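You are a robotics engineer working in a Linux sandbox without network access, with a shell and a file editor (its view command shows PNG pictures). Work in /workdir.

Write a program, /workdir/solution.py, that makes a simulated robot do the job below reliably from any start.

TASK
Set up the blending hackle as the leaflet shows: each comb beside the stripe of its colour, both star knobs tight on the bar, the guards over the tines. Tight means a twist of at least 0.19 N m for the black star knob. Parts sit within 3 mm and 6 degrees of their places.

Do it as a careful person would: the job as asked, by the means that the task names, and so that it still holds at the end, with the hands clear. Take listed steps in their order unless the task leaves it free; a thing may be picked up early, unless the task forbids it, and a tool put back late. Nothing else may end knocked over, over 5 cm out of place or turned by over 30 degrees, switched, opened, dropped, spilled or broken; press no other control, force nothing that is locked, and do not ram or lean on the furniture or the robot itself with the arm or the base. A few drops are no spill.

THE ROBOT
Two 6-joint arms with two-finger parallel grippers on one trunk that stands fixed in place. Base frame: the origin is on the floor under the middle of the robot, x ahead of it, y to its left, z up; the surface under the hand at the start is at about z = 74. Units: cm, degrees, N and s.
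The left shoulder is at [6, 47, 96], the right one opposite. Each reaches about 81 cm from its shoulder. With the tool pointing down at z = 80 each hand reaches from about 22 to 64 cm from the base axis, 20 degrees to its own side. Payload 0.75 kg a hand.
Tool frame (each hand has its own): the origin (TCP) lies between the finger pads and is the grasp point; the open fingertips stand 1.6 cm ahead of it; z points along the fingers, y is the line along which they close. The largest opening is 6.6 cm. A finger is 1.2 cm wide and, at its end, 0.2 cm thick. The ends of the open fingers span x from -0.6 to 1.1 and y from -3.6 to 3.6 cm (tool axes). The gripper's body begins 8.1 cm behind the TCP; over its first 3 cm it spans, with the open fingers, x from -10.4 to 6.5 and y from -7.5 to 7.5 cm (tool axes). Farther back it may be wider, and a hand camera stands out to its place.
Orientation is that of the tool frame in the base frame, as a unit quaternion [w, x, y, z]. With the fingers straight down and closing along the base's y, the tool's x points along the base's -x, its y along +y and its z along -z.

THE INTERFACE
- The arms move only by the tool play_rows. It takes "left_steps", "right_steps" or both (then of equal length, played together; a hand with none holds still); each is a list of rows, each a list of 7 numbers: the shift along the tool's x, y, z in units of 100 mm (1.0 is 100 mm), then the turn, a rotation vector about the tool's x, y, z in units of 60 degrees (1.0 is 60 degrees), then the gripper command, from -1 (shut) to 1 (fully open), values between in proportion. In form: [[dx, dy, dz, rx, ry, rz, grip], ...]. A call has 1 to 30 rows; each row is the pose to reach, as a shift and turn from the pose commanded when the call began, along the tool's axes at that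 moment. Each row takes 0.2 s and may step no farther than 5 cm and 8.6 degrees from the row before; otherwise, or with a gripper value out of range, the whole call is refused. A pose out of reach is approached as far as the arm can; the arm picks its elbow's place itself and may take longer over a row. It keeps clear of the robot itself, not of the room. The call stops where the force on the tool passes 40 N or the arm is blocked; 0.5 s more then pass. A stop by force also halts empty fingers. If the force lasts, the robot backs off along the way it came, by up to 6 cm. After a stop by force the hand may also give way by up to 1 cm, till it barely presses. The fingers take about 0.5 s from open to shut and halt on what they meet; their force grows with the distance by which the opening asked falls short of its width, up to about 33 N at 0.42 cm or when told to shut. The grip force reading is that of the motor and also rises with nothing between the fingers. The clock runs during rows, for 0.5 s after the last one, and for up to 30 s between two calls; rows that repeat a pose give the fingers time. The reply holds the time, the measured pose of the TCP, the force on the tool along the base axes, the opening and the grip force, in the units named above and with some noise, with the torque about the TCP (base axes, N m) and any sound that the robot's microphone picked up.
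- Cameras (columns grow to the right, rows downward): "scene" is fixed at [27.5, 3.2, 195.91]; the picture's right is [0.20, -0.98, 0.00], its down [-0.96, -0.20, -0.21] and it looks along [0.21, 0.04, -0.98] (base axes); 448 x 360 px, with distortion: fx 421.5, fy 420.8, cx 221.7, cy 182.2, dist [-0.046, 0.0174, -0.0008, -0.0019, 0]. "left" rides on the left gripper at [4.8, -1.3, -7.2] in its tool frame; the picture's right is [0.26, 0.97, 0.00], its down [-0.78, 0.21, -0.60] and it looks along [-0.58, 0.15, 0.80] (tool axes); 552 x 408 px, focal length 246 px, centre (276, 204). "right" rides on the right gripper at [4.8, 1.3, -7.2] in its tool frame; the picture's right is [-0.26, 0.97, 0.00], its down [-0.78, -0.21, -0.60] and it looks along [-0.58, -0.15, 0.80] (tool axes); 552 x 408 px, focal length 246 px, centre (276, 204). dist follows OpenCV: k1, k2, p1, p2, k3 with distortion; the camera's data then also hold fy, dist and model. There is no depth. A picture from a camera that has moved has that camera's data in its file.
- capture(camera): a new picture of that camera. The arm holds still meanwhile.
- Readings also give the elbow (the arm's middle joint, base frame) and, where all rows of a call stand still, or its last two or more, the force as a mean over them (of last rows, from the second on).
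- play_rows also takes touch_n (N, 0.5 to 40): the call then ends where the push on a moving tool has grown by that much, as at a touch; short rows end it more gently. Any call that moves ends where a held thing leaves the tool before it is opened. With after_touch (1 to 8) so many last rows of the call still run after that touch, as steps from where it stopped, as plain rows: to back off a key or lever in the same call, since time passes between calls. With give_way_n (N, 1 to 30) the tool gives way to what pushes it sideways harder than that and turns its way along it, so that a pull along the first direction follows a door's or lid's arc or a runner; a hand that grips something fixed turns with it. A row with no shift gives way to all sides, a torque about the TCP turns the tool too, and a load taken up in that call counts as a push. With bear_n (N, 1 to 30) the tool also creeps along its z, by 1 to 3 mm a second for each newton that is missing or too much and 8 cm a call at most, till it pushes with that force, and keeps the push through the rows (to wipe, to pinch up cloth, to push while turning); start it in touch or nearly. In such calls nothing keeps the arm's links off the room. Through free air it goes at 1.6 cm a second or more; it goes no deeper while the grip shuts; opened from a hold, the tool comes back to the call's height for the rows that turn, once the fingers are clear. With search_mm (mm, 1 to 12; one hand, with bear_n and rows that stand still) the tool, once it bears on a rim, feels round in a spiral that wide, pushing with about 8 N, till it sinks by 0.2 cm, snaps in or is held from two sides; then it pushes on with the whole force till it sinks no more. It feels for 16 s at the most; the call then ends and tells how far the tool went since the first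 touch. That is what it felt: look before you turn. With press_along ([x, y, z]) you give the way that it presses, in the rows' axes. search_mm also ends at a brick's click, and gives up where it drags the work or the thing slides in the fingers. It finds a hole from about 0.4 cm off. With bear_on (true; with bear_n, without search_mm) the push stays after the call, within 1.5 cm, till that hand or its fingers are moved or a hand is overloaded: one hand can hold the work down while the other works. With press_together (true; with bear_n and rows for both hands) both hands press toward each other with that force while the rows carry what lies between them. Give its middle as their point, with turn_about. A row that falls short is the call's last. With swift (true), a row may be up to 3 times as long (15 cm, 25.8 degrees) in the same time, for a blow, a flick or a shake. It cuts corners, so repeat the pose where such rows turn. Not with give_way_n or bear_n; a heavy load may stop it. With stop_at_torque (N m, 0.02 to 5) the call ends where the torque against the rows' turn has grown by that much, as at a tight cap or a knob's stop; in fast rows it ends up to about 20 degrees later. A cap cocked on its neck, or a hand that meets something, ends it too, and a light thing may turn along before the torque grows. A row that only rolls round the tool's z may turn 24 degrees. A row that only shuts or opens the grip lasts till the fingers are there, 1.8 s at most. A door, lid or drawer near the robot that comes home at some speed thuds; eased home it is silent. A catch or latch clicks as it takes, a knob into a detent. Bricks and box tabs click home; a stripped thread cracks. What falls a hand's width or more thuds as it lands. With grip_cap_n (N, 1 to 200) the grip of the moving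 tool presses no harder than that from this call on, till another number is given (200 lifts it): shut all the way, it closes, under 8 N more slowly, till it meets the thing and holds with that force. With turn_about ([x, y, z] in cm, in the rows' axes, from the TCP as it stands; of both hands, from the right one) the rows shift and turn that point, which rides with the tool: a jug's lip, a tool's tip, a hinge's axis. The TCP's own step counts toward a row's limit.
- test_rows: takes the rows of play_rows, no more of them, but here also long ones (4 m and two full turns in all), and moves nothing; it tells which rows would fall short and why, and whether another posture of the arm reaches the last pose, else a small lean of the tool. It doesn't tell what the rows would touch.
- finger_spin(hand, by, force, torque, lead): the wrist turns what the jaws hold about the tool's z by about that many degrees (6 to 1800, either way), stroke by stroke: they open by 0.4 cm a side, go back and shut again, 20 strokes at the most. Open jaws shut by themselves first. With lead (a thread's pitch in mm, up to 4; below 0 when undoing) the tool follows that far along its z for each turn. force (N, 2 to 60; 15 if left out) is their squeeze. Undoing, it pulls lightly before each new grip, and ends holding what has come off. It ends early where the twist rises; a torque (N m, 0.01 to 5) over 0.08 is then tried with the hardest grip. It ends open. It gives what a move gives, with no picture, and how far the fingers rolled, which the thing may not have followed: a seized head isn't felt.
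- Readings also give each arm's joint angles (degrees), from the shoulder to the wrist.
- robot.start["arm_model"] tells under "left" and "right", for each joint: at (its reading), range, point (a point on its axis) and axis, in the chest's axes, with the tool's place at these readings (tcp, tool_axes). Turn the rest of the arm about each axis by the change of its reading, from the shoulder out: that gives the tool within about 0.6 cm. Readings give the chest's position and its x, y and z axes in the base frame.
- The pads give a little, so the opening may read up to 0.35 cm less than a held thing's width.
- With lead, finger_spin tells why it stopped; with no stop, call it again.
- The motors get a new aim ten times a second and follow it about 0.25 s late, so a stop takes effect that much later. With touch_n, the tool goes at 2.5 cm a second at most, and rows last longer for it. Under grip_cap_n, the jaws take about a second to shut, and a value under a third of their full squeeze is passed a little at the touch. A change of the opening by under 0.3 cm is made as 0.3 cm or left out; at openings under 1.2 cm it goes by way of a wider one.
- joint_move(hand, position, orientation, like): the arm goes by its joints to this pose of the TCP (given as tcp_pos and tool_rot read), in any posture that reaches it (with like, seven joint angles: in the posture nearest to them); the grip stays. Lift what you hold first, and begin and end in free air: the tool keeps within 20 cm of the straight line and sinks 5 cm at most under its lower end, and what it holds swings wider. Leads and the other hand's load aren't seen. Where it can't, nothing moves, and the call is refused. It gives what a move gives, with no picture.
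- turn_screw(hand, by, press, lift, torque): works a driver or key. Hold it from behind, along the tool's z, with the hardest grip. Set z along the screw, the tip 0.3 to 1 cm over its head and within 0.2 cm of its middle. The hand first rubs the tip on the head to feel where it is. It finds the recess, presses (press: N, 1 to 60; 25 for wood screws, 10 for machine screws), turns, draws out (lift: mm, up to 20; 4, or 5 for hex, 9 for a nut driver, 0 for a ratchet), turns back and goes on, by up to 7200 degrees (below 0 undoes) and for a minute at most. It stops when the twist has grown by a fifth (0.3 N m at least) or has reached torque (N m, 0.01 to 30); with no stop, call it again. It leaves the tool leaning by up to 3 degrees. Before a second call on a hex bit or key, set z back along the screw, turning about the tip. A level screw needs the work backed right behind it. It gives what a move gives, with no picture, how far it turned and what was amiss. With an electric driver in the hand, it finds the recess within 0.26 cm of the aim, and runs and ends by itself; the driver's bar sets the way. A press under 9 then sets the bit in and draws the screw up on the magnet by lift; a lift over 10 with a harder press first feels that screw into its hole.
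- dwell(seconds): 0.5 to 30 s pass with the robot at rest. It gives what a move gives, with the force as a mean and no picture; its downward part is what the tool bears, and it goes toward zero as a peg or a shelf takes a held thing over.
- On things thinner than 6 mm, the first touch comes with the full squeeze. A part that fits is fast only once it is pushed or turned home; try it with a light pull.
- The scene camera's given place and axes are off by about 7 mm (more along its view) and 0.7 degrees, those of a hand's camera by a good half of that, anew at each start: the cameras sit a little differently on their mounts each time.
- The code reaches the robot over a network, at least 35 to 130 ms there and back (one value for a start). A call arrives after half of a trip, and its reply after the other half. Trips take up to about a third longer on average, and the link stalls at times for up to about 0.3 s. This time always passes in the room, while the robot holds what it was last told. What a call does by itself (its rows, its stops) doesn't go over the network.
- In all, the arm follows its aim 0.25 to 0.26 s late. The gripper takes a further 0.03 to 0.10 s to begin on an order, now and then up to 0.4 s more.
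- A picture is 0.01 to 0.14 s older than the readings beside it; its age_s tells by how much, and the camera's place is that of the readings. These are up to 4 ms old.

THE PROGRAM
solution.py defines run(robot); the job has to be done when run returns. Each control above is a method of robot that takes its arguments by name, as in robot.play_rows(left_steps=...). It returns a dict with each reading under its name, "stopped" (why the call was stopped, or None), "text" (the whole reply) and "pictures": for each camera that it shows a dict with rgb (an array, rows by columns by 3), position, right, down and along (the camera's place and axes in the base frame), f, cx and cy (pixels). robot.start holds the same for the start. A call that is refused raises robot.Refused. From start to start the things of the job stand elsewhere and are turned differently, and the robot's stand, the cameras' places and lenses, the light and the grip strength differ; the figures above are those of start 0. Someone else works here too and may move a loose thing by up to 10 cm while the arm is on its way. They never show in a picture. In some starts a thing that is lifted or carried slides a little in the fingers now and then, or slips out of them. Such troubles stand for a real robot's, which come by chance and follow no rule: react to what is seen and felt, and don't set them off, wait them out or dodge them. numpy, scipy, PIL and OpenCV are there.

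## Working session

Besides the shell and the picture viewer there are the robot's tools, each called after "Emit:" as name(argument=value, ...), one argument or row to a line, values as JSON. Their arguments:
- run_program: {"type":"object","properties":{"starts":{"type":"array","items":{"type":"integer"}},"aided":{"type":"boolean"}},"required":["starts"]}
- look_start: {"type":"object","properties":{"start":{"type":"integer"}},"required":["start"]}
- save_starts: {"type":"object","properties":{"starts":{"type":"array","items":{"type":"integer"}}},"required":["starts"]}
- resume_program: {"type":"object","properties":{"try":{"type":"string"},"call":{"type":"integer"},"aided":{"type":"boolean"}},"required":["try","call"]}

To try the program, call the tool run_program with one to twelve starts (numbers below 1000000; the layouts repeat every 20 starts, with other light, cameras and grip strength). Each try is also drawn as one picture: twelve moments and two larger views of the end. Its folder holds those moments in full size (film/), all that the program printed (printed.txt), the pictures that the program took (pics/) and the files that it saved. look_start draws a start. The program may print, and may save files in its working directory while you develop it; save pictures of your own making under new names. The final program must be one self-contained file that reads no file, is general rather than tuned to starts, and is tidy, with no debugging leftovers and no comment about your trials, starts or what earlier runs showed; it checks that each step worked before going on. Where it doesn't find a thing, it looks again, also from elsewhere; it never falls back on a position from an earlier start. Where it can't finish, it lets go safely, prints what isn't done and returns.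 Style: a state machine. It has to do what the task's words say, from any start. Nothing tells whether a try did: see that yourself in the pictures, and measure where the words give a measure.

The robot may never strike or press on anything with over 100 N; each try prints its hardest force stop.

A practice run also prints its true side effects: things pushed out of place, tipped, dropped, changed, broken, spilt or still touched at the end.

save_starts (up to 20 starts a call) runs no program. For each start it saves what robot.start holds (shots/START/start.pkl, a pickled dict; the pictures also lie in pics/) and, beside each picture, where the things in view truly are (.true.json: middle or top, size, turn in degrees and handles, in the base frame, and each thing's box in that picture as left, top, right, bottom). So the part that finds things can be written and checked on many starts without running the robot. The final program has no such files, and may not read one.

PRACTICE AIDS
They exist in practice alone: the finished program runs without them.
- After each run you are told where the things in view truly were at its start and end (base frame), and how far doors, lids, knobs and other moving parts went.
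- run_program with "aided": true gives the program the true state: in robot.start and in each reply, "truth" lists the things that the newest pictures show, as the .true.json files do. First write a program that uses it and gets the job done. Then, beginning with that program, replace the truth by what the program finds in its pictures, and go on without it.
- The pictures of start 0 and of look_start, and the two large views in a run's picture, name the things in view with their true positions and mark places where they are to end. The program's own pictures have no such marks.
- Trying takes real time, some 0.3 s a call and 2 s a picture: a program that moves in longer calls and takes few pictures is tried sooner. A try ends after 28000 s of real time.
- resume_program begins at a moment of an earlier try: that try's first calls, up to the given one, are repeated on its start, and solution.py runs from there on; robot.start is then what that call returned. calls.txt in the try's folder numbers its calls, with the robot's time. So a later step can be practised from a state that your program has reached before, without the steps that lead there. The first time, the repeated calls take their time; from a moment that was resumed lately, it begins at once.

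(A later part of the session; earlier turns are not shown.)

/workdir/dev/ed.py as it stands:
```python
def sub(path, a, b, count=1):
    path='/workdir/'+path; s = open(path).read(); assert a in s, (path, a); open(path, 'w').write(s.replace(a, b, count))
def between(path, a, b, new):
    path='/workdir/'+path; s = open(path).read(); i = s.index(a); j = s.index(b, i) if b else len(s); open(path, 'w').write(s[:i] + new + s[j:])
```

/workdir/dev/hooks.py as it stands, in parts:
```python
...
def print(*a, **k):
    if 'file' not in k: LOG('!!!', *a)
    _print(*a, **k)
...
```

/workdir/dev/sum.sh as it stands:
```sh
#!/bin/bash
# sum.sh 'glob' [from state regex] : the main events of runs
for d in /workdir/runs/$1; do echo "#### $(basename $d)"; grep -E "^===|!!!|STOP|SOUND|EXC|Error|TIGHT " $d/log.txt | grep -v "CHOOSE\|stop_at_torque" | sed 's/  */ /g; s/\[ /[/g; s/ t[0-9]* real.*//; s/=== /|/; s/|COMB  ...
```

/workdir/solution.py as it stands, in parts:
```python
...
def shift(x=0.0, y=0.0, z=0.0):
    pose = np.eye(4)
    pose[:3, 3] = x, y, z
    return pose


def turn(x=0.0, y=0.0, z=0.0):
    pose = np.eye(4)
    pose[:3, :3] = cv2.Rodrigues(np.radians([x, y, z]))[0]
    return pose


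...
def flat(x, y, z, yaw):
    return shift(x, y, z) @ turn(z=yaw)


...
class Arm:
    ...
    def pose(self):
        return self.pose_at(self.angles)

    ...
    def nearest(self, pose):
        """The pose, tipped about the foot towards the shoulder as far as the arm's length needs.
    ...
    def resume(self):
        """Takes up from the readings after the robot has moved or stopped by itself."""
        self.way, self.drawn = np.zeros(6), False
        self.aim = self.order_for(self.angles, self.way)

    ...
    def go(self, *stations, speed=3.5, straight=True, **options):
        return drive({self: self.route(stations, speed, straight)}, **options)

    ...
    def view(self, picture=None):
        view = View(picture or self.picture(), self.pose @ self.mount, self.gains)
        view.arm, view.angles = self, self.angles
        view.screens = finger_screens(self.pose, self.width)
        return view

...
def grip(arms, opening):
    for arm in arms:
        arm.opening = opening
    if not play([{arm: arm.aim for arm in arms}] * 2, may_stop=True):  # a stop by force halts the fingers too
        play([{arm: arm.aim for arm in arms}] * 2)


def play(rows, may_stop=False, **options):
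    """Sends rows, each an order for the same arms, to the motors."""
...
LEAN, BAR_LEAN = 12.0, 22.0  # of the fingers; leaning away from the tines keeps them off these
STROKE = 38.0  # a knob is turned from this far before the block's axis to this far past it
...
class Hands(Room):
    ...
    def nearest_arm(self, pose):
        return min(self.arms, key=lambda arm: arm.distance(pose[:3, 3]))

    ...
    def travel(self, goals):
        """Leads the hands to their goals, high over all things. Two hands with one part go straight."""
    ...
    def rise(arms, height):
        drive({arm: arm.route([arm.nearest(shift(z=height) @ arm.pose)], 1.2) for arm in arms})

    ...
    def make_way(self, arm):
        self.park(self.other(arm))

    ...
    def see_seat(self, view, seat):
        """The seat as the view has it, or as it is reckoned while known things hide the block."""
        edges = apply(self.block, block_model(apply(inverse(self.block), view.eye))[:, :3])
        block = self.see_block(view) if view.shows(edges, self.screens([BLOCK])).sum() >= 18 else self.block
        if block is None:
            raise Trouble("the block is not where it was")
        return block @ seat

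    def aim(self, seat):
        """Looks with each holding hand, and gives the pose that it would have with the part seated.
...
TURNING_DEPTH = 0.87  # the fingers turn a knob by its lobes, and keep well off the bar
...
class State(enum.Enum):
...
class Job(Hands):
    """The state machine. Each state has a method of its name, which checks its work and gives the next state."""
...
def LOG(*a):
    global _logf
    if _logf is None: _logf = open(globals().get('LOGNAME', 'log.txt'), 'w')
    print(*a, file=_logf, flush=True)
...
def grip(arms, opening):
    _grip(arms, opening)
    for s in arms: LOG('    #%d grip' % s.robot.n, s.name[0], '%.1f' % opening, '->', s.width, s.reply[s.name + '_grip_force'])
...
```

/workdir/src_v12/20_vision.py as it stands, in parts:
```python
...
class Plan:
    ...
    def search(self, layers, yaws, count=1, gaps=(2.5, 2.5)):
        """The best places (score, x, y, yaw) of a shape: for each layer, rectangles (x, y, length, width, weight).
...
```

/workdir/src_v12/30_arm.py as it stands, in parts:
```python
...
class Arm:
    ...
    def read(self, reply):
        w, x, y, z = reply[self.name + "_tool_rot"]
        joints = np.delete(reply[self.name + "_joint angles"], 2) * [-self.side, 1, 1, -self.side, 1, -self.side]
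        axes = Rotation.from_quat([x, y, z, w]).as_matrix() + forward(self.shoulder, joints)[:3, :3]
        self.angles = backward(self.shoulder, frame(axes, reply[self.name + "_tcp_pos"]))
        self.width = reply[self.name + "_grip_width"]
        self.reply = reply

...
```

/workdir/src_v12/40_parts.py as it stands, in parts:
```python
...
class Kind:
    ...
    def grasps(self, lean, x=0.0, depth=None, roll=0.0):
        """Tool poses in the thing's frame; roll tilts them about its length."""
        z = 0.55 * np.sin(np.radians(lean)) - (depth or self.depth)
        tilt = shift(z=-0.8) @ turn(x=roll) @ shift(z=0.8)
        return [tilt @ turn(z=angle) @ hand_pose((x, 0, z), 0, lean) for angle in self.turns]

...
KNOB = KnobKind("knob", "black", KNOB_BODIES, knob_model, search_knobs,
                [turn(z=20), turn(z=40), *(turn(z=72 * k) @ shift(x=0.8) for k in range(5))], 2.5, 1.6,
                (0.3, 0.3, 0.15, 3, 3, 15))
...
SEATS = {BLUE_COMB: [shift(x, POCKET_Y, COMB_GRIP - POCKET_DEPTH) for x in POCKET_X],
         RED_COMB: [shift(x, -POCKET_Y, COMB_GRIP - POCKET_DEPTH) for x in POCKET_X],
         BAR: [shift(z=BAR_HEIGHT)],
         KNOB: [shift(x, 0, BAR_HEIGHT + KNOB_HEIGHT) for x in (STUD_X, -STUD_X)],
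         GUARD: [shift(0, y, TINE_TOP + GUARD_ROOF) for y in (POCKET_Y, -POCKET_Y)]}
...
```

```bash
cd /workdir; grep -n "^STROKE\|STROKE =" src/*.py; awk '/=== TIGHTEN/{p=1} /=== CHOOSE/{p=0} p' runs/047_start713/log.txt | grep -E "twist|STOP|=== " | sed -n 28,56p | cut -c1-170
```

```text
src/60_tow.py:7:STROKE = 38.0  # a knob is turned from this far before the block's axis to this far past it
    #511 t928 l rows 31 tip [35.41  7.17 79.86] miss [ 0.06  0.07 -0.1 ] lean 12 w 2.55 F [-6.3, 7.5, 1.3] push [-0.77  0.68  2.38] twist 0.07
    #517 t942 l rows 31 tip [35.44  7.18 79.69] miss [ 0.09  0.09 -0.26] lean 12 w 2.49 F [-3.4, 2.7, 1.6] push [-1.89  2.05  5.64] twist 0.01
    #523 t959 l rows 31 tip [35.51  7.47 79.73] miss [ 0.15  0.36 -0.19] lean 12 w 2.49 F [-8.5, 9.7, 2.2] push [-0.88 -0.11  3.18] twist 0.23
    #530 t976 l rows 31 tip [35.5   7.44 79.76] miss [ 0.14  0.33 -0.17] lean 12 w 2.46 F [-6.5, 8.9, 1.2] push [-1.14  0.3   4.36] twist 0.27
    #536 t993 l rows 31 tip [35.42  7.19 79.82] miss [ 0.05  0.08 -0.12] lean 12 w 2.49 F [-5.8, 6.2, 1.0] push [-0.23 -0.09  1.51] twist 0.20
    #542 t1010 l rows 31 tip [35.45  7.2  79.8 ] miss [ 0.09  0.1  -0.11] lean 12 w 2.49 F [-2.4, 4.6, 3.9] push [ 2.7  -4.29 -5.65] twist 0.18
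    #548 t1027 l rows 31 tip [35.5   7.36 79.76] miss [ 0.14  0.25 -0.16] lean 12 w 2.46 F [-1.3, 1.5, 3.7] push [-0.24 -0.68  0.44] twist 0.12
    #554 t1045 l rows 31 tip [35.52  7.39 79.75] miss [ 0.15  0.27 -0.16] lean 12 w 2.49 F [-5.9, 10.1, 2.5] push [-1.59  1.07  3.37] twist 0.15
    #560 t1060 l rows 32 tip [35.49  7.33 79.76] miss [ 0.11  0.18 -0.17] lean 12 w 2.49 F [-0.2, 0.7, 2.2] push [-0.63  0.04  3.29] twist 0.10
    #566 t1076 l rows 31 tip [35.47  7.23 79.8 ] miss [ 0.1  0.1 -0.1] lean 12 w 2.49 F [-7.9, 9.7, 2.3] push [ 0.98 -1.94 -1.91] twist 0.12
    #572 t1093 l rows 31 tip [35.5   7.33 79.86] miss [ 0.12  0.21 -0.07] lean 12 w 2.49 F [-8.2, 8.7, 2.6] push [-0.27 -0.56  2.66] twist 0.09
    #578 t1110 l rows 31 tip [35.47  7.19 79.86] miss [ 0.07  0.03 -0.05] lean 12 w 2.49 F [-6.9, 8.6, 4.2] push [-1.16  1.19  4.79] twist 0.04
    #584 t1127 l rows 31 tip [35.5   7.29 79.76] miss [ 0.06  0.11 -0.15] lean 12 w 2.52 F [-6.6, 7.6, 3.5] push [-1.38  1.38  4.8 ] twist 0.10
    #590 t1145 l rows 31 tip [35.52  7.34 79.75] miss [ 0.11  0.2  -0.16] lean 12 w 2.52 F [-5.5, 7.3, -0.4] push [ 0.3  -1.3   2.15] twist 0.14
    #596 t1164 l rows 31 tip [35.74  7.81 79.72] miss [ 0.34  0.64 -0.21] lean 12 w 2.44 F [-7.6, 9.5, -0.1] push [-1.98  0.17  3.77] twist 0.22
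    #602 t1178 l rows 31 tip [35.43  7.17 79.7 ] miss [ 0.02  0.01 -0.21] lean 12 w 2.52 F [-7.2, 6.8, 1.1] push [-3.17  4.36  5.36] twist 0.10
    #608 t1193 l rows 31 tip [35.48  7.23 79.7 ] miss [ 0.07  0.07 -0.2 ] lean 12 w 2.52 F [-2.3, 3.8, 3.9] push [-3.32  4.2   6.44] twist 0.10
    #614 t1208 l rows 31 tip [35.53  7.3  79.7 ] miss [ 0.11  0.14 -0.2 ] lean 12 w 2.52 F [-7.3, 9.2, 0.0] push [-2.59  2.83  6.8 ] twist 0.15
    #620 t1226 l rows 31 tip [35.49  7.29 79.76] miss [ 0.07  0.12 -0.16] lean 12 w 2.55 F [-5.8, 5.6, 0.5] push [-2.39  2.8   5.2 ] twist 0.14
    #626 t1241 l rows 31 tip [35.54  7.36 79.75] miss [ 0.09  0.19 -0.17] lean 12 w 2.55 F [-2.5, 4.3, 1.3] push [-3.01  3.37  7.71] twist 0.10
#631 STOP play_rows {'stop_at_torque': 0.23} clock: 1248.9
    #631 t1249 l rows 31 tip [35.46  7.16 79.71] miss [ 0.02  0.01 -0.19] lean 12 w 2.49 F [2.0, -2.8, 1.0] push [ 0. -0. -0.] twist 0.01
#636 STOP play_rows {'stop_at_torque': 0.23} clock: 1254.4
    #636 t1254 l rows 32 tip [35.4   7.2  79.75] miss [-0.01  0.05 -0.15] lean 12 w 2.49 F [2.3, -2.5, 0.7] push [-0.  0. -0.] twist 0.05
    #642 t1266 l rows 32 tip [35.72  7.74 79.77] miss [ 0.27  0.56 -0.12] lean 12 w 2.49 F [-7.8, 11.2, 4.5] push [-0.24 -1.81  2.13] twist 0.01
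#648 STOP play_rows {'stop_at_torque': 0.23} clock: 1278.8
    #648 t1279 l rows 31 tip [35.4   7.31 79.71] miss [-0.03  0.12 -0.2 ] lean 12 w 2.49 F [2.7, -2.9, 2.9] push [ 0. -0. -0.] twist 0.04
=== TIGHTEN #703 t1378 real 1853
    #708 t1388 r rows 13 tip [ 41.13 -16.57  80.32] miss [-0.17 -0.07 -0.09] lean 12 w 2.55 F [0.2, -0.2, -2.8] push [ 4.07  3.23 -8.01] twist 0.01
```

```bash
cd /workdir && grep -n "=== " runs/047_start713/log.txt | sed -n '/TIGHTEN #370/,+3p'; tail -45 dev/hooks.py | cut -c1-200; grep -n "^KNOB_\|KNOB_BODIES" -A2 src/40_parts.py | cut -c1-170 | head -20; sed -n 286,312p src/40_parts.py
```

```text
601:=== TIGHTEN #370 t623 real 686
913:=== CHOOSE #652 t1284 real 1730
915:=== KNOB #652 t1284 real 1730
920:=== CHOOSE #655 t1292 real 1738
    def enc(o):
        if isinstance(o, Part): return ('part', id(o))
        if isinstance(o, Kind): return ('kind', o.name)
        if isinstance(o, list): return [enc(x) for x in o]
        return o
    d = lambda o, skip: {k: enc(v) for k, v in vars(o).items() if k not in skip}
    return dict(job=d(j, ('arms', 'left', 'right', 'robot', 'calibration')), arms=[d(a, ('robot', 'reply')) for a in j.arms],
                cal=d(j.calibration, ('arms',)), parts={k: d(p, ()) for k, p in parts.items()})
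def _restore(j, st):
    kinds = {f.name: f for k in SEATS for f in k.forms}; parts = {k: Part.__new__(Part) for k in st['parts']}
    def dec(o):
        if isinstance(o, tuple) and len(o) == 2 and isinstance(o[0], str) and o[0] == 'part': return parts[o[1]]
        if isinstance(o, tuple) and len(o) == 2 and isinstance(o[0], str) and o[0] == 'kind': return kinds[o[1]]
        if isinstance(o, list): return [dec(x) for x in o]
        return o
    for p in parts.values(): Part.__init__(p, None, None)
    for o, d in [(j, st['job']), (j.calibration, st['cal']), *zip(j.arms, st['arms']), *((parts[k], d) for k, d in st['parts'].items())]:
        vars(o).update({k: dec(v) for k, v in d.items()})
    return parts
def _step2(s, state):
    LOG('=== %s #%d t%.0f real %.0f' % (state.name, s.robot.n, max(a.reply['clock'] for a in s.arms), _time.time() - _T0))
    if s.robot._f and state is not State.CHOOSE:
        with open('states.pkl', 'ab') as f: _pickle.dump((s.robot.n, state.name, _state(s)), f)
    if STOP and STOP(s, state): return State.END
    return _step(s, state)
Job.step = _step2
_print = print
def print(*a, **k):
    if 'file' not in k: LOG('!!!', *a)
    _print(*a, **k)
def run(robot):
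    global JOB
    r = Recorder(robot)
    try:
        JOB = Job(r)
        if 'RESUME' in globals():
            import base64
            n, name, st = _pickle.loads(base64.b64decode(RESUME)); _restore(JOB, st); r.n = n; state = State[name]
            r.start = dict(r.start, pictures={h: robot.capture(camera=h)['pictures'][h] for h in ('left', 'right')})
            while state is not State.END: state = JOB.step(state)
        else: JOB.run()
    except Exception as e:
        if type(e).__name__ == 'EndOfReplay': raise
        LOG(_tb.format_exc()); print('EXC', repr(e))
    LOG('real time %.0f' % (_time.time() - _T0))
103:KNOB_RADIUS, KNOB_HEIGHT = 1.343, 1.8
104-BAR_BODIES, BAR_CORE = [box(BAR_LENGTH, BAR_WIDTH, -BAR_HEIGHT, 0)], [box(27.14, 2.24, -1.15, 0)]
105-GUARD_BODIES = [box(GUARD_LENGTH, GUARD_WIDTH, -GUARD_HEIGHT, 0)]
--
107:KNOB_BODIES = [Convex(np.vstack([ring(KNOB_RADIUS, z, 6, phase) for z in (-1.09, -0.08) for phase in (6.2, -6.2)]
108-                                + [ring(1.23, 0, 12, 15)])), prism(0.68, -KNOB_HEIGHT, -1.08, 12)]
109-
--
136:    rows = [outline_rows(KNOB_BODIES, eye, -GREY, dark, spacing=0.007)]
137-    if abs(unit(eye)[2]) > 0.2:
138-        rows.append(circle_rows(0, 0.338, -GREY, eye) - KNOB_HEIGHT * (eye[2] < 0) * np.eye(13)[2])
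--
420:KNOB = KnobKind("knob", "black", KNOB_BODIES, knob_model, search_knobs,
421-                [turn(z=20), turn(z=40), *(turn(z=72 * k) @ shift(x=0.8) for k in range(5))], 2.5, 1.6,
422-                (0.3, 0.3, 0.15, 3, 3, 15))
        return fit_pose([view], self.seated_model, place, [0.05, 0.05, 0.05, 0.3, 0.3, 0.5], (3, 2, 1.5), screens)


class KnobKind(Kind):
    symmetry, turns = 60, range(0, 360, 15)
    falls = [turn(z=bearing) @ turn(y=tilt) @ turn(z=bearing) for tilt in (47, 90) for bearing in range(0, 360, 30)]
    falls += [turn(y=180)]
    sure_near = 0.45  # a toppled knob shows few clear edges

    def reconsider(self, view, fit, guess, screens):
        near, falls = fit.pose if fit.share > 0.3 else guess, [np.eye(4), *self.falls] * (fit.share < 0.85)
        fits = [self.fit(view, self.lying(near, fall), WIDE, screens, 2, shiny_knob_model) for fall in falls]
        return max([fit, *fits], key=lambda fit: fit.worth() * (1 - tilt_of(fit.pose) / 600))

    def fit_seated(self, view, place, screens):
        """It may be turned any way, and be anywhere on its thread."""
        guesses = [place @ shift(z=z) @ turn(z=angle) for z in (0, 0.4, -0.4) for angle in (0, 20, 40)]
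        return best_fit([view], self.model, guesses, [0.1, 0.1, 0.2, 1, 1, 20], NEAR, screens, 0.75)


class GuardForm(Kind):
    """A guard with one of its faces up: its top or, after a fall, its slot or a side. Its frame is on that face."""

    spare, sure_far, sure_near = 0.8, 0.9, 0.78
    # How high over the table its two ends may lie.
    SLOPES = [(1, 1), (2.4, 2.4), (1, 4), (4, 1), (4.5, 4.5), (1, 7), (7, 1), (12, 12)]
```

```bash
cd /workdir && python - <<'E'
import sys; sys.path.insert(0,'dev')
from ed import *
sub('src/40_parts.py','[turn(z=20), turn(z=40), *(turn(z=72','[turn(z=20), turn(z=-20), *(turn(z=72')
E
cat > tmp/exp_t.py <<'E'
def _exp(self):
    knob=[p for p in self.fitted if p.kind is KNOB][-1]
    seat = flat(*knob.pose[:2, 3], SEATS[KNOB][0][2, 3], 180 * (knob.pose[0, 3] > 0))
    place=self.block@seat; arm=self.nearest_arm(place)
    def grasp(angle,depth=TURNING_DEPTH): return arm.nearest(place @ shift(z=0.05) @ turn(z=angle) @ KNOB.grasps(LEAN, depth=depth)[0])
    def tq(): return float(arm.pose[:3,2]@arm.reply[arm.name+'_torque'])
    def truth():
        r=self.robot.capture(camera=arm.name); t=r.get('truth')
        return [str(x)[:230] for x in (t if isinstance(t,list) else sum([v if isinstance(v,list) else [v] for v in t.values()],[])) if 'knob' in str(x)]
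    def still(): play([{arm:arm.aim}]*4, True)
    self.make_way(arm); arm.opening=KNOB.opening
    self.travel({arm: arm.nearest(shift(z=3) @ grasp(0))})
    place=self.see_seat(arm.view(),seat)
    base=shift(z=3)@grasp(0)
    for a in (2,4,6,8,6,4,2,0,-2):
        play([{arm:arm.aim@turn(z=2 if a>globals().get('_pa',0) else -2)}]*5,True); globals()['_pa']=a
        LOG('EXP free',a,'%.3f'%tq(),'spin %.1f'%arm.angles[5])
    arm.resume(); arm.go(grasp(0),speed=1.0); grip([arm],KNOB.width+0.9); arm.go(grasp(STROKE)); place=self.see_seat(arm.view(),seat); arm.go(grasp(STROKE))
    LOG('EXP truth',truth()); grip([arm],0)
    for a in np.arange(STROKE-3,-STROKE,-3):
        arm.go(grasp(a),speed=0.5,free=False,may_stop=True); still(); LOG('EXP fwd %.0f %.3f spin %.1f w %.2f g %.1f'%(a,tq(),arm.angles[5],arm.width,arm.reply[arm.name+'_grip_force']))
    grip([arm],KNOB.width+0.9); arm.go(grasp(-STROKE)); LOG('EXP truth',truth()); grip([arm],0)
    for k,a in enumerate(np.arange(-STROKE+2,STROKE,2)):
        arm.go(grasp(a),speed=0.5,free=False,may_stop=True); still(); LOG('EXP back %.0f %.3f spin %.1f w %.2f'%(a,tq(),arm.angles[5],arm.width))
        if k%3==2: LOG('EXP truth',truth())
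    grip([arm],KNOB.width+0.9); self.rise([arm],3)
    return State.END
Job.knob=_exp; Job.choose=_exp
E
dev/resume.sh 047_start713 652 "" "$(cat tmp/exp_t.py)"; grep -n "^STOP" solution.py | head -2
```

```text
2544:STOP = globals().get('STOP')
```

Emit:
resume_program(
  try="047_start713",
  call=652,
  aided=true,
)

```text
start 713: the program ran to its end; ended at 1508 s after 162 calls; force stops 0; side effects: none; picture: runs/048_start713/film.png
truly, at the start (base frame, cm): hackle block middle [48.4, -13.9, 76.8], turned -178.0 degrees; fine blue comb middle [63.2, 37.5, 79.2], turned -172.0 degrees; fine blue comb middle [47.4, 31.0, 79.2], turned 32.0 degrees; fine blue comb middle [44.1, 21.2, 79.2], turned -19.0 degrees; fine blue comb middle [64.4, 24.2, 79.2], turned 74.0 degrees; coarse red comb middle [56.4, 25.5, 79.2], turned 159.0 degrees; coarse red comb middle [51.5, 36.8, 79.2], turned 100.0 degrees; coarse red comb middle [54.7, 18.9, 79.2], turned 67.0 degrees; coarse red comb middle [40.5, 29.7, 79.2], turned 16.0 degrees; clamp bar middle [45.2, -24.1, 75.9], turned -178.0 degrees; tine guard middle [48.1, -33.0, 76.6], turned 5.0 degrees; tine guard middle [48.6, -38.5, 76.6], turned 5.0 degrees; black star knob middle [43.4, -50.5, 75.1], turned -56.0 degrees; black star knob middle [57.4, -41.8, 75.5], turned 143.0 degrees; hackle bar tray middle [48.4, -35.5, 74.6], turned -85.0 degrees
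truly, at the end (base frame, cm): hackle block middle [38.5, -5.0, 76.8], turned 104.0 degrees; fine blue comb middle [36.3, -3.3, 81.0], turned 104.0 degrees; fine blue comb middle [38.4, -11.9, 81.0], turned -76.0 degrees; fine blue comb middle [37.4, -7.6, 81.0], turned -76.0 degrees; fine blue comb middle [35.2, 1.1, 81.0], turned 104.0 degrees; coarse red comb middle [39.5, -2.4, 81.0], turned 103.0 degrees; coarse red comb middle [40.6, -6.8, 81.0], turned 103.0 degrees; coarse red comb middle [38.5, 1.9, 81.0], turned 104.0 degrees; coarse red comb middle [41.7, -11.2, 81.0], turned -76.0 degrees; clamp bar middle [38.5, -5.1, 78.2], turned -76.0 degrees; tine guard middle [48.1, -33.3, 76.6], turned 5.0 degrees; tine guard middle [48.6, -38.8, 76.6], turned 5.0 degrees; black star knob middle [43.4, -50.5, 75.1], turned -56.0 degrees; black star knob middle [35.6, 6.8, 79.7], turned -39.0 degrees; hackle comb tray middle [49.4, 26.4, 74.6], turned -87.0 degrees; hackle bar tray middle [48.4, -35.8, 74.6], turned -85.0 degrees
```

```bash
cd /workdir && grep "EXP\|Error\|line " runs/048_start713/log.txt | sed 's/EXP //' | cut -c1-260
```

```text
free 2 -0.043 spin 28.6
free 4 -0.058 spin 30.5
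free 6 0.021 spin 32.9
free 8 0.062 spin 34.8
free 6 -0.036 spin 32.9
free 4 0.082 spin 31.1
free 2 -0.004 spin 28.9
free 0 0.016 spin 27.1
free -2 0.080 spin 25.2
truth ["{'name': 'black star knob', 'centre': [43.4, -50.5, 75.1], 'size': [2.6, 2.6, 1.8], 'yaw': -56.0, 'tilt': 47, 'foot_top_z': [73.3, 76.9]}", "{'name': 'black star knob', 'centre': [35.6, 6.8, 79.7], 'size': [2.6, 2.6, 1.8], 'yaw': -52.0, 'tilt': 0, 'foo
fwd 35 -0.200 spin -20.2 w 2.49 g 21.8
fwd 32 -0.283 spin -16.6 w 2.49 g 21.8
fwd 29 -0.310 spin -11.9 w 2.52 g 21.9
fwd 26 -0.211 spin -8.0 w 2.52 g 22.2
fwd 23 -0.123 spin -3.0 w 2.55 g 21.8
fwd 20 -0.211 spin 0.5 w 2.55 g 22.3
fwd 17 0.024 spin 4.7 w 2.52 g 22.0
fwd 14 -0.045 spin 8.9 w 2.52 g 22.2
fwd 11 -0.101 spin 12.7 w 2.49 g 22.2
fwd 8 -0.103 spin 16.1 w 2.49 g 22.2
fwd 5 -0.286 spin 19.1 w 2.49 g 22.4
fwd 2 -0.268 spin 22.5 w 2.49 g 21.7
fwd -1 -0.176 spin 27.0 w 2.49 g 21.7
fwd -4 -0.213 spin 30.5 w 2.52 g 22.6
fwd -7 -0.097 spin 35.0 w 2.55 g 22.4
fwd -10 -0.216 spin 38.3 w 2.55 g 21.7
fwd -13 -0.098 spin 42.4 w 2.52 g 22.3
fwd -16 -0.058 spin 45.8 w 2.52 g 22.2
fwd -19 0.013 spin 49.9 w 2.49 g 21.7
fwd -22 -0.175 spin 52.7 w 2.49 g 21.9
fwd -25 -0.185 spin 55.2 w 2.49 g 21.9
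fwd -28 -0.226 spin 58.6 w 2.49 g 22.0
fwd -31 -0.341 spin 61.0 w 2.49 g 21.6
fwd -34 -0.223 spin 65.4 w 2.52 g 21.6
fwd -37 -0.195 spin 68.4 w 2.52 g 21.3
truth ["{'name': 'black star knob', 'centre': [43.4, -50.5, 75.1], 'size': [2.6, 2.6, 1.8], 'yaw': -56.0, 'tilt': 47, 'foot_top_z': [73.3, 76.9]}", "{'name': 'black star knob', 'centre': [35.7, 6.8, 79.7], 'size': [2.6, 2.6, 1.8], 'yaw': -56.0, 'tilt': 0, 'foo
back -36 0.115 spin 69.9 w 2.55
back -34 0.067 spin 67.6 w 2.52
back -32 0.175 spin 65.6 w 2.52
truth ["{'name': 'black star knob', 'centre': [43.4, -50.5, 75.1], 'size': [2.6, 2.6, 1.8], 'yaw': -56.0, 'tilt': 47, 'foot_top_z': [73.3, 76.9]}", "{'name': 'black star knob', 'centre': [35.6, 6.8, 79.7], 'size': [2.6, 2.6, 1.8], 'yaw': -55.0, 'tilt': 0, 'foo
back -30 0.064 spin 63.0 w 2.52
back -28 0.013 spin 60.7 w 2.49
back -26 0.142 spin 58.6 w 2.49
truth ["{'name': 'black star knob', 'centre': [43.4, -50.5, 75.1], 'size': [2.6, 2.6, 1.8], 'yaw': -56.0, 'tilt': 47, 'foot_top_z': [73.3, 76.9]}", "{'name': 'black star knob', 'centre': [35.6, 6.8, 79.7], 'size': [2.6, 2.6, 1.8], 'yaw': -55.0, 'tilt': 0, 'foo
back -24 0.206 spin 57.1 w 2.49
back -22 0.237 spin 55.0 w 2.49
back -20 0.256 spin 53.1 w 2.49
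truth ["{'name': 'black star knob', 'centre': [43.4, -50.5, 75.1], 'size': [2.6, 2.6, 1.8], 'yaw': -56.0, 'tilt': 47, 'foot_top_z': [73.3, 76.9]}", "{'name': 'black star knob', 'centre': [35.6, 6.8, 79.7], 'size': [2.6, 2.6, 1.8], 'yaw': -53.0, 'tilt': 0, 'foo
back -18 0.188 spin 50.9 w 2.49
back -16 0.184 spin 48.6 w 2.49
back -14 0.235 spin 46.0 w 2.49
truth ["{'name': 'black star knob', 'centre': [43.4, -50.5, 75.1], 'size': [2.6, 2.6, 1.8], 'yaw': -56.0, 'tilt': 47, 'foot_top_z': [73.3, 76.9]}", "{'name': 'black star knob', 'centre': [35.6, 6.8, 79.7], 'size': [2.6, 2.6, 1.8], 'yaw': -51.0, 'tilt': 0, 'foo
back -12 0.271 spin 44.2 w 2.49
back -10 0.190 spin 41.1 w 2.52
back -8 0.163 spin 39.1 w 2.52
truth ["{'name': 'black star knob', 'centre': [43.4, -50.5, 75.1], 'size': [2.6, 2.6, 1.8], 'yaw': -56.0, 'tilt': 47, 'foot_top_z': [73.3, 76.9]}", "{'name': 'black star knob', 'centre': [35.6, 6.8, 79.7], 'size': [2.6, 2.6, 1.8], 'yaw': -49.0, 'tilt': 0, 'foo
back -6 0.197 spin 36.6 w 2.52
back -4 0.175 spin 33.8 w 2.52
back -2 0.134 spin 31.3 w 2.55
truth ["{'name': 'black star knob', 'centre': [43.4, -50.5, 75.1], 'size': [2.6, 2.6, 1.8], 'yaw': -56.0, 'tilt': 47, 'foot_top_z': [73.3, 76.9]}", "{'name': 'black star knob', 'centre': [35.6, 6.8, 79.7], 'size': [2.6, 2.6, 1.8], 'yaw': -47.0, 'tilt': 0, 'foo
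back 0 0.115 spin 28.6 w 2.55
back 2 0.094 spin 26.0 w 2.55
back 4 0.099 spin 23.8 w 2.55
truth ["{'name': 'black star knob', 'centre': [43.4, -50.5, 75.1], 'size': [2.6, 2.6, 1.8], 'yaw': -56.0, 'tilt': 47, 'foot_top_z': [73.3, 76.9]}", "{'name': 'black star knob', 'centre': [35.6, 6.8, 79.7], 'size': [2.6, 2.6, 1.8], 'yaw': -46.0, 'tilt': 0, 'foo
back 6 0.018 spin 20.3 w 2.52
back 8 0.066 spin 18.3 w 2.52
back 10 0.067 spin 15.9 w 2.52
truth ["{'name': 'black star knob', 'centre': [43.4, -50.5, 75.1], 'size': [2.6, 2.6, 1.8], 'yaw': -56.0, 'tilt': 47, 'foot_top_z': [73.3, 76.9]}", "{'name': 'black star knob', 'centre': [35.6, 6.8, 79.7], 'size': [2.6, 2.6, 1.8], 'yaw': -46.0, 'tilt': 0, 'foo
back 12 -0.031 spin 12.2 w 2.49
back 14 0.121 spin 10.8 w 2.49
back 16 0.085 spin 8.3 w 2.49
truth ["{'name': 'black star knob', 'centre': [43.4, -50.5, 75.1], 'size': [2.6, 2.6, 1.8], 'yaw': -56.0, 'tilt': 47, 'foot_top_z': [73.3, 76.9]}", "{'name': 'black star knob', 'centre': [35.6, 6.8, 79.7], 'size': [2.6, 2.6, 1.8], 'yaw': -45.0, 'tilt': 0, 'foo
back 18 0.109 spin 5.5 w 2.49
back 20 0.145 spin 3.6 w 2.49
back 22 0.175 spin 0.5 w 2.49
truth ["{'name': 'black star knob', 'centre': [43.4, -50.5, 75.1], 'size': [2.6, 2.6, 1.8], 'yaw': -56.0, 'tilt': 47, 'foot_top_z': [73.3, 76.9]}", "{'name': 'black star knob', 'centre': [35.6, 6.8, 79.7], 'size': [2.6, 2.6, 1.8], 'yaw': -43.0, 'tilt': 0, 'foo
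back 24 0.258 spin -1.7 w 2.49
back 26 0.194 spin -4.6 w 2.49
back 28 0.188 spin -7.2 w 2.49
truth ["{'name': 'black star knob', 'centre': [43.4, -50.5, 75.1], 'size': [2.6, 2.6, 1.8], 'yaw': -56.0, 'tilt': 47, 'foot_top_z': [73.3, 76.9]}", "{'name': 'black star knob', 'centre': [35.6, 6.8, 79.7], 'size': [2.6, 2.6, 1.8], 'yaw': -41.0, 'tilt': 0, 'foo
back 30 0.099 spin -9.8 w 2.52
back 32 0.143 spin -12.7 w 2.52
back 34 0.149 spin -15.4 w 2.52
truth ["{'name': 'black star knob', 'centre': [43.4, -50.5, 75.1], 'size': [2.6, 2.6, 1.8], 'yaw': -56.0, 'tilt': 47, 'foot_top_z': [73.3, 76.9]}", "{'name': 'black star knob', 'centre': [35.6, 6.8, 79.7], 'size': [2.6, 2.6, 1.8], 'yaw': -40.0, 'tilt': 0, 'foo
back 36 0.136 spin -17.9 w 2.55
```

```bash
cd /workdir && n=$(grep -n '!!! knob: the block' runs/047_start724/log.txt | head -1 | cut -d: -f1); sed -n "$((n-22)),$((n+12))p" runs/047_start724/log.txt | cut -c1-190; dev/sum.sh '047_start724' 80;  dev/sum.sh '047_start810' 80
```

```text
  aim #330l  MISS [0.01 0.01 0.67]
    #331 t533 l rows 3 tip [33.01 13.14 80.7 ] miss [-0.09 -0.01 -0.1 ] lean 11 w 2.54 F [9.2, -14.7, -21.1] 
  see_held #332l share 0.75 n 65 knob moved [0. 0. 0. 0. 0. 0.]
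  see_block #332l share 0.76 n 126 [35.4   1.06 77.6 ] yaw -81 tilt 0 surprise 0 resid [ 0.06  0.09 -0.11 -0.69  1.95  0.97]
  aim #332l  MISS [ 0.   -0.05  0.6 ]
    #333 t536 l rows 3 tip [32.83 13.1  81.22] miss [-0.18 -0.08 -0.07] lean 12 w 2.54 F [10.6, -16.0, -21.0] 
  see_held #334l share 0.76 n 65 knob moved [-0.   -0.02  0.    1.85 -0.3   0.02]
  see_block #334l share 0.94 n 169 [34.92  1.35 77.6 ] yaw -79 tilt 0 surprise 0 resid [-0.   -0.    0.16  0.1   2.44 -0.01]
  aim #334l  MISS [ 0.04 -0.04  0.62]
    #335 t538 l rows 4 tip [32.39 13.23 81.12] miss [-0.22 -0.04 -0.04] lean 14 w 2.54 F [9.8, -16.1, -20.8] 
    #336 t540 l rows 2 tip [32.44 13.3  81.13] miss [-0.15  0.03  0.01] lean 14 w 2.54 F [8.3, -15.8, -21.7] 
    #337 t540 l rows 2 tip [32.47 13.31 81.1 ] miss [-0.13  0.05 -0.04] lean 14 w 2.54 F [6.9, -13.0, -19.6] 
    #338 t542 l rows 2 tip [32.58 13.36 81.07] miss [-0.02  0.09 -0.04] lean 15 w 2.54 F [8.7, -14.0, -20.0] 
    #339 t542 l rows 1 tip [33.58 13.53 82.41] miss [0.99 0.26 1.31] lean 16 w 2.54 F [3.7, -4.4, -4.3] 
    #340 t544 l rows 4 tip [32.68 13.31 82.46] miss [0.07 0.02 0.04] lean 17 w 2.54 F [1.6, -1.8, -3.5] 
  centre   CENTRE 4 [0.08 0.03 2.51]
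    #341 t546 l rows 7 tip [33.07 12.8  81.58] miss [ 0.39 -0.51  1.22] lean 18 w 2.54 F [0.0, 0.5, 2.9] push [  5.84  -7.49 -15.77] twist 0.04
    #342 t547 l rows 4 tip [33.04 12.75 82.81] miss [ 0.44 -0.52  1.06] lean 16 w 2.54 F [0.5, -0.7, -6.1] 
  see_held #343l share 0.72 n 56 knob moved [ 0.01 -0.09 -0.02  5.15  0.28  1.07]
  see_block #343l share 0.03 n 2 NONE
  aim #343l  MISS None
  lower   LOWER knob attempt 2 [ 0.45 -0.53  2.86]
!!! knob: the block is not where it was
=== RECOVER #343 t547 real 650
    #345 t558 l rows 38 tip [35.18 51.98 75.89] miss [ 0.01  0.08 -0.01] lean 18 w 2.54 F [0.9, -0.5, 3.3] 
  see_held #346l share 0.78 n 62 knob moved [ 0.01 -0.07 -0.01  5.81  0.83  1.24]
    #347 t560 l rows 5 tip [35.08 51.86 74.2 ] miss [-0.08 -0.08 -0.04] lean 19 w 2.54 F [-3.5, 0.3, 3.2] push [-1.81 -0.18  4.96] twist 0.08
    #348 grip l 3.9 -> 3.94 0.2
    #349 t563 l rows 5 tip [35.12 51.69 77.66] miss [-0.01 -0.09 -0.03] lean 18 w 3.94 F [1.0, 1.1, -6.2] 
=== SURVEY #349 t563 real 666
    #350 t567 l rows 16 tip [ 28.88  35.06 105.72] miss [-0.12  0.06 -0.28] lean 10 w 3.94 F [1.8, -0.5, -3.1] 
    #351 t569 l rows 5 tip [ 32.52  33.5  103.26] miss [-0.11  0.09 -0.01] lean 10 w 6.59 F [-5.2, 1.2, -3.3] 
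    #351 t569 r rows 5 tip [ 32.5  -33.51 103.23] miss [-0.14 -0.1  -0.04] lean 10 w 6.59 F [-4.2, -3.2, -3.6] 
  see_tray #352l share 1.00 n 259 [45.78 31.86 74.62] yaw -3 tilt 1 surprise -1
  see_tray #353r share 0.95 n 252 [ 48.19 -33.52  75.39] yaw -6 tilt 0 surprise -1
#### 047_start724
|STAGE #16 |STAGE #30 t44 t58 t77 t96 c96 c115 c140 c160 c178 c198 c216 c234 |BAR #254 |BAR #267 |KNOB #303 !!! knob: the block is not where it was |RECOVER #343 |SURVEY #349 |KNOB #375 |TIGHTEN #398  tighten #566l share 0.92 n 89 TIGHT height 0.05 |KNOB #572 !!! knob: the knob lies otherwise than it seemed |STAGE #575 |STAGE #587 !!! stage: the knob lies otherwise than it seemed |KNOB #589 |TIGHTEN #612  tighten #772r share 0.71 n 74 TIGHT height 0.12 |GUARD #779 |GUARD #813 #821 STOP play_rows {} clock: 1470.3 !!! guard: the right arm was stopped: stopped in row 4 (right hand): the held thing left the tool; the command |RECOVER #821 |SURVEY #823 |GUARD #846 |ADJUST #871 |INSPECT #887 |FINISH #903 !!! The hackle is set up. 
#### 047_start810
|STAGE #16 !!! stage: the knob lies otherwise than it seemed |STAGE #19 |STAGE #32 t46 t67 t84 #96 STOP play_rows {} clock: 204.8 t101 t120 #138 STOP play_rows {} clock: 281.2 t143 t158 c158 c188 c210 c228 c266 c287 c305 c335 |BAR #367 |BAR #380 |KNOB #411 |TIGHTEN #431  tighten #600l share 0.93 n 94 TIGHT height 0.11 |KNOB #606 |TIGHTEN #645  tighten #818r share 0.77 n 76 TIGHT height 0.05 |GUARD #824 |ADJUST #853 |ADJUST #866 |ADJUST #882 |GUARD #894 |ADJUST #921 |ADJUST #935 |INSPECT #951 |ADJUST #967 |ADJUST #983 |ADJUST #996 |ADJUST #1009 |INSPECT #1022 |FINISH #1040 !!! The hackle is set up. 
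```

```bash
cd /workdir && n=$(grep -n '=== KNOB #303' runs/047_start724/log.txt | head -1 | cut -d: -f1); sed -n "$((n)),$((n+52))p" runs/047_start724/log.txt | grep -v see_block | cut -c1-150
```

```text
=== KNOB #303 t488 real 558
    #304 t493 r rows 16 tip [ 29.02 -34.75 106.09] miss [0.02 0.25 0.09] lean 10 w 6.59 F [3.0, 2.2, 0.2] 
    #305 t497 l rows 16 tip [35.03 51.1  79.09] miss [0.08 0.05 0.1 ] lean 12 w 4.06 F [0.9, -0.8, 3.6] 
  sight #306l share 1.00 n 70 knob [35.15 51.89 75.74] yaw 164 tilt 0 off [ 0.05  0.08 -0.33  0.13 -0.45 -1.52]
    #307 grip l 3.9 -> 4.06 0.1
    #308 t500 l rows 7 tip [34.89 51.91 74.33] miss [-0.27  0.02  0.07] lean 12 w 4.06 F [-0.9, -0.3, 3.5] 
    #309 grip l 0.0 -> 2.54 32.9
    #310 t503 l rows 5 tip [34.95 51.94 77.32] miss [ 0.04 -0.01  0.01] lean 12 w 2.54 F [1.3, -0.2, -6.7] 
  see_held #311l share 0.89 n 76 knob moved [ 0.   -0.02 -0.01 -0.21  0.11 -0.39]
    #313 t512 l rows 36 tip [34.12 13.27 87.93] miss [ 0.12  0.1  -0.25] lean 11 w 2.54 F [-5.8, 6.4, -0.2] 
  see_held #314l share 0.88 n 73 knob moved [0. 0. 0. 0. 0. 0.]
  aim #314l  MISS [0.15 0.06 8.77]
    #315 t515 l rows 7 tip [34.08 13.18 81.08] miss [ 0.11 -0.03  0.01] lean 11 w 2.54 F [0.6, -1.1, 3.4] 
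  see_held #316l share 0.84 n 70 knob moved [-0.    0.02  0.03  0.32  0.32 -0.16]
  aim #316l  MISS [ 0.06 -0.05  1.94]
    #317 t518 l rows 3 tip [33.95 13.14 80.28] miss [-0.07 -0.09 -0.06] lean 12 w 2.54 F [0.8, -1.2, 3.6] 
  see_held #318l share 0.81 n 68 knob moved [-0.01  0.03  0.04  0.3   0.08  0.64]
  aim #318l  MISS [-0.04 -0.06  1.18]
    #319 t520 l rows 2 tip [33.9  13.21 80.22] miss [-0.09  0.01 -0.05] lean 12 w 2.54 F [1.0, 0.2, 3.0] 
    #320 t521 l rows 2 tip [33.87 13.22 80.13] miss [-0.11  0.01 -0.09] lean 12 w 2.54 F [-1.1, 1.7, 1.8] 
    #321 t522 l rows 2 tip [33.93 13.18 80.13] miss [-0.06 -0.03 -0.01] lean 12 w 2.54 F [-1.3, 1.3, 2.3] 
    #322 t522 l rows 1 tip [33.93 13.18 80.13] miss [-0.05 -0.03  0.  ] lean 12 w 2.54 F [-0.5, 1.0, 2.5] 
    #323 t523 l rows 1 tip [34.1  13.22 80.07] miss [ 0.12  0.02 -0.06] lean 12 w 2.54 F [0.2, -0.1, 5.8] 
  centre   CENTRE 4 [0.12 0.02 0.98]
    #324 t524 l rows 3 tip [34.09 13.12 79.96] miss [-0.01 -0.1   0.47] lean 12 w 2.54 F [-4.2, 4.2, 16.1] push [ 2.49 -2.67 -6.22] twist 0.04
    #325 t526 l rows 3 tip [33.33 13.18 79.89] miss [-0.66 -0.03 -1.01] lean 11 w 2.54 F [2.2, -6.4, -18.1] 
  see_held #326l share 0.71 n 62 knob moved [-0.01  0.12  0.06 -0.22  0.24  3.82]
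  aim #326l  MISS [-0.01  0.03  0.67]
    #327 t528 l rows 3 tip [33.16 13.21 79.93] miss [-0.16  0.07 -0.47] lean 11 w 2.54 F [6.9, -12.8, -22.3] 
  see_held #328l share 0.72 n 63 knob moved [-0.01  0.11  0.04 -0.36  0.23  3.76]
  aim #328l  MISS [-0.    0.02  0.65]
    #329 t530 l rows 3 tip [33.12 13.17 80.29] miss [-0.04 -0.02 -0.18] lean 11 w 2.54 F [10.6, -14.0, -21.0] 
  see_held #330l share 0.72 n 63 knob moved [-0.02  0.1   0.04  0.24 -0.1   3.37]
  aim #330l  MISS [0.01 0.01 0.67]
    #331 t533 l rows 3 tip [33.01 13.14 80.7 ] miss [-0.09 -0.01 -0.1 ] lean 11 w 2.54 F [9.2, -14.7, -21.1] 
  see_held #332l share 0.75 n 65 knob moved [0. 0. 0. 0. 0. 0.]
  aim #332l  MISS [ 0.   -0.05  0.6 ]
    #333 t536 l rows 3 tip [32.83 13.1  81.22] miss [-0.18 -0.08 -0.07] lean 12 w 2.54 F [10.6, -16.0, -21.0] 
  see_held #334l share 0.76 n 65 knob moved [-0.   -0.02  0.    1.85 -0.3   0.02]
  aim #334l  MISS [ 0.04 -0.04  0.62]
    #335 t538 l rows 4 tip [32.39 13.23 81.12] miss [-0.22 -0.04 -0.04] lean 14 w 2.54 F [9.8, -16.1, -20.8] 
    #336 t540 l rows 2 tip [32.44 13.3  81.13] miss [-0.15  0.03  0.01] lean 14 w 2.54 F [8.3, -15.8, -21.7] 
    #337 t540 l rows 2 tip [32.47 13.31 81.1 ] miss [-0.13  0.05 -0.04] lean 14 w 2.54 F [6.9, -13.0, -19.6] 
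    #338 t542 l rows 2 tip [32.58 13.36 81.07] miss [-0.02  0.09 -0.04] lean 15 w 2.54 F [8.7, -14.0, -20.0] 
    #339 t542 l rows 1 tip [33.58 13.53 82.41] miss [0.99 0.26 1.31] lean 16 w 2.54 F [3.7, -4.4, -4.3] 
```

```bash
cd /workdir && cat > tmp/caught.py <<'E'
import glob,re,collections
tot=collections.Counter(); lifts=collections.defaultdict(list)
for f in sorted(glob.glob('/workdir/runs/03[5-9]_*/log.txt')+glob.glob('/workdir/runs/04[0-7]_*/log.txt')):
    L=open(f).read().split('\n'); st=None; prev=None; inl=False
    for i,l in enumerate(L):
        if l.startswith('==='): st=l.split()[1]; prev=None; inl=False
        if l.startswith('  aim'): inl=True
        if 'LOWER' in l: inl=False; tot[st]+=1
        m=re.search(r'#(\d+) t\d+ (.) rows.*miss \[ *(\S+) +(\S+) +(\S+) *\].*F \[(.*?), (.*?), (.*?)\]',l)
        if m and inl:
            push='push' in l
            if prev and prev[0] and not push:
                lifts[st].append(float(m.group(5)))
                if float(m.group(5))<-0.45: print(f.split('/')[-2],st,l.strip()[:140])
            if not prev or prev[1]!=m.group(1) or True: prev=(push,m.group(1))
print(tot); 
import numpy as np
for k,v in lifts.items(): print(k,len(v),np.sort(v)[:12])
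E
python tmp/caught.py
```

```text
040_start407 COMB #224 t345 l rows 4 tip [35.63 -4.81 84.13] miss [-0.05  0.19 -0.65] lean 12 w 0.14 F [1.5, -1.4, -6.0]
041_start501 COMB #250 t383 l rows 4 tip [37.5   8.61 84.51] miss [-0.1   0.1  -0.46] lean 6 w 0.16 F [1.2, -1.1, -5.3]
041_start517 COMB #329 t472 l rows 3 tip [ 40.86 -11.66  84.19] miss [-0.06  0.05 -0.52] lean 32 w 0.18 F [12.8, -18.7, 2.2]
041_start517 COMB #356 t502 l rows 3 tip [ 41.   -11.48  84.08] miss [-0.24  0.24 -0.54] lean 31 w 0.18 F [-5.0, 6.5, -2.0]
041_start517 COMB #476 t672 l rows 3 tip [ 40.89 -11.15  84.37] miss [ 0.03 -0.02 -0.46] lean 43 w 0.16 F [2.4, -3.4, -6.5]
041_start517 COMB #547 t790 l rows 3 tip [ 41.03 -11.11  84.15] miss [-0.03  0.19 -0.62] lean 34 w 0.16 F [4.5, -4.4, -3.4]
042_start608 KNOB #594 t1054 l rows 3 tip [38.47  9.68 80.37] miss [-0.25  0.13 -0.47] lean 12 w 2.48 F [-0.2, -0.5, -6.6]
045_start716 KNOB #358 t573 l rows 3 tip [41.75 14.21 80.78] miss [-0.1   0.26 -0.51] lean 17 w 2.46 F [-7.7, 4.6, -0.3]
045_start724 COMB #408 t697 l rows 4 tip [56.31  5.78 84.73] miss [-0.3   0.09 -0.51] lean 25 w 0.16 F [2.9, -2.3, -4.9]
045_start724 COMB #721 t1151 l rows 4 tip [56.26  5.79 84.59] miss [ 0.    0.08 -0.58] lean 25 w 0.16 F [1.0, -2.0, -5.8]
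045_start724 COMB #948 t1473 l rows 4 tip [56.18  5.86 84.62] miss [ 0.06  0.13 -0.65] lean 25 w 0.16 F [6.0, -5.3, -5.0]
045_start724 COMB #1119 t1702 l rows 4 tip [56.31  5.98 84.69] miss [ 0.02  0.18 -0.6 ] lean 25 w 0.16 F [1.9, -2.2, -5.6]
045_start737 KNOB #405 t585 l rows 3 tip [38.49  8.33 80.33] miss [-0.17  0.16 -0.54] lean 11 w 2.44 F [3.5, -3.6, -6.4]
047_start724 KNOB #325 t526 l rows 3 tip [33.33 13.18 79.89] miss [-0.66 -0.03 -1.01] lean 11 w 2.54 F [2.2, -6.4, -18.1]
047_start802 GUARD #878 t1545 r rows 3 tip [43.47 -7.28 85.93] miss [-0.03  0.07 -0.48] lean 22 w 1.51 F [-7.5, -4.0, 5.5]
047_start802 GUARD #895 t1563 r rows 4 tip [42.88 -6.54 85.13] miss [-0.6   0.03 -1.07] lean 31 w 1.51 F [2.4, 0.9, 0.9]
047_start802 GUARD #909 t1576 r rows 4 tip [43.21 -6.79 85.29] miss [-0.26 -0.21 -0.93] lean 31 w 1.51 F [1.2, 0.1, -5.5]
047_start817 COMB #273 t446 l rows 5 tip [36.71  2.57 83.78] miss [-0.19  0.13 -0.48] lean 16 w 0.14 F [0.0, -0.3, -6.1]
Counter({'COMB': 580, 'GUARD': 138, 'KNOB': 134, 'BAR': 68})
GUARD 144 [-1.07 -0.93 -0.48 -0.44 -0.43 -0.4  -0.39 -0.39 -0.38 -0.38 -0.35 -0.34]
COMB 294 [-0.65 -0.65 -0.62 -0.6  -0.58 -0.54 -0.52 -0.51 -0.48 -0.46 -0.46 -0.44]
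BAR 21 [-0.33 -0.31 -0.31 -0.29 -0.28 -0.28 -0.25 -0.21 -0.21 -0.2  -0.2  -0.19]
KNOB 101 [-1.01 -0.54 -0.51 -0.47 -0.38 -0.35 -0.35 -0.33 -0.33 -0.31 -0.3  -0.28]
```

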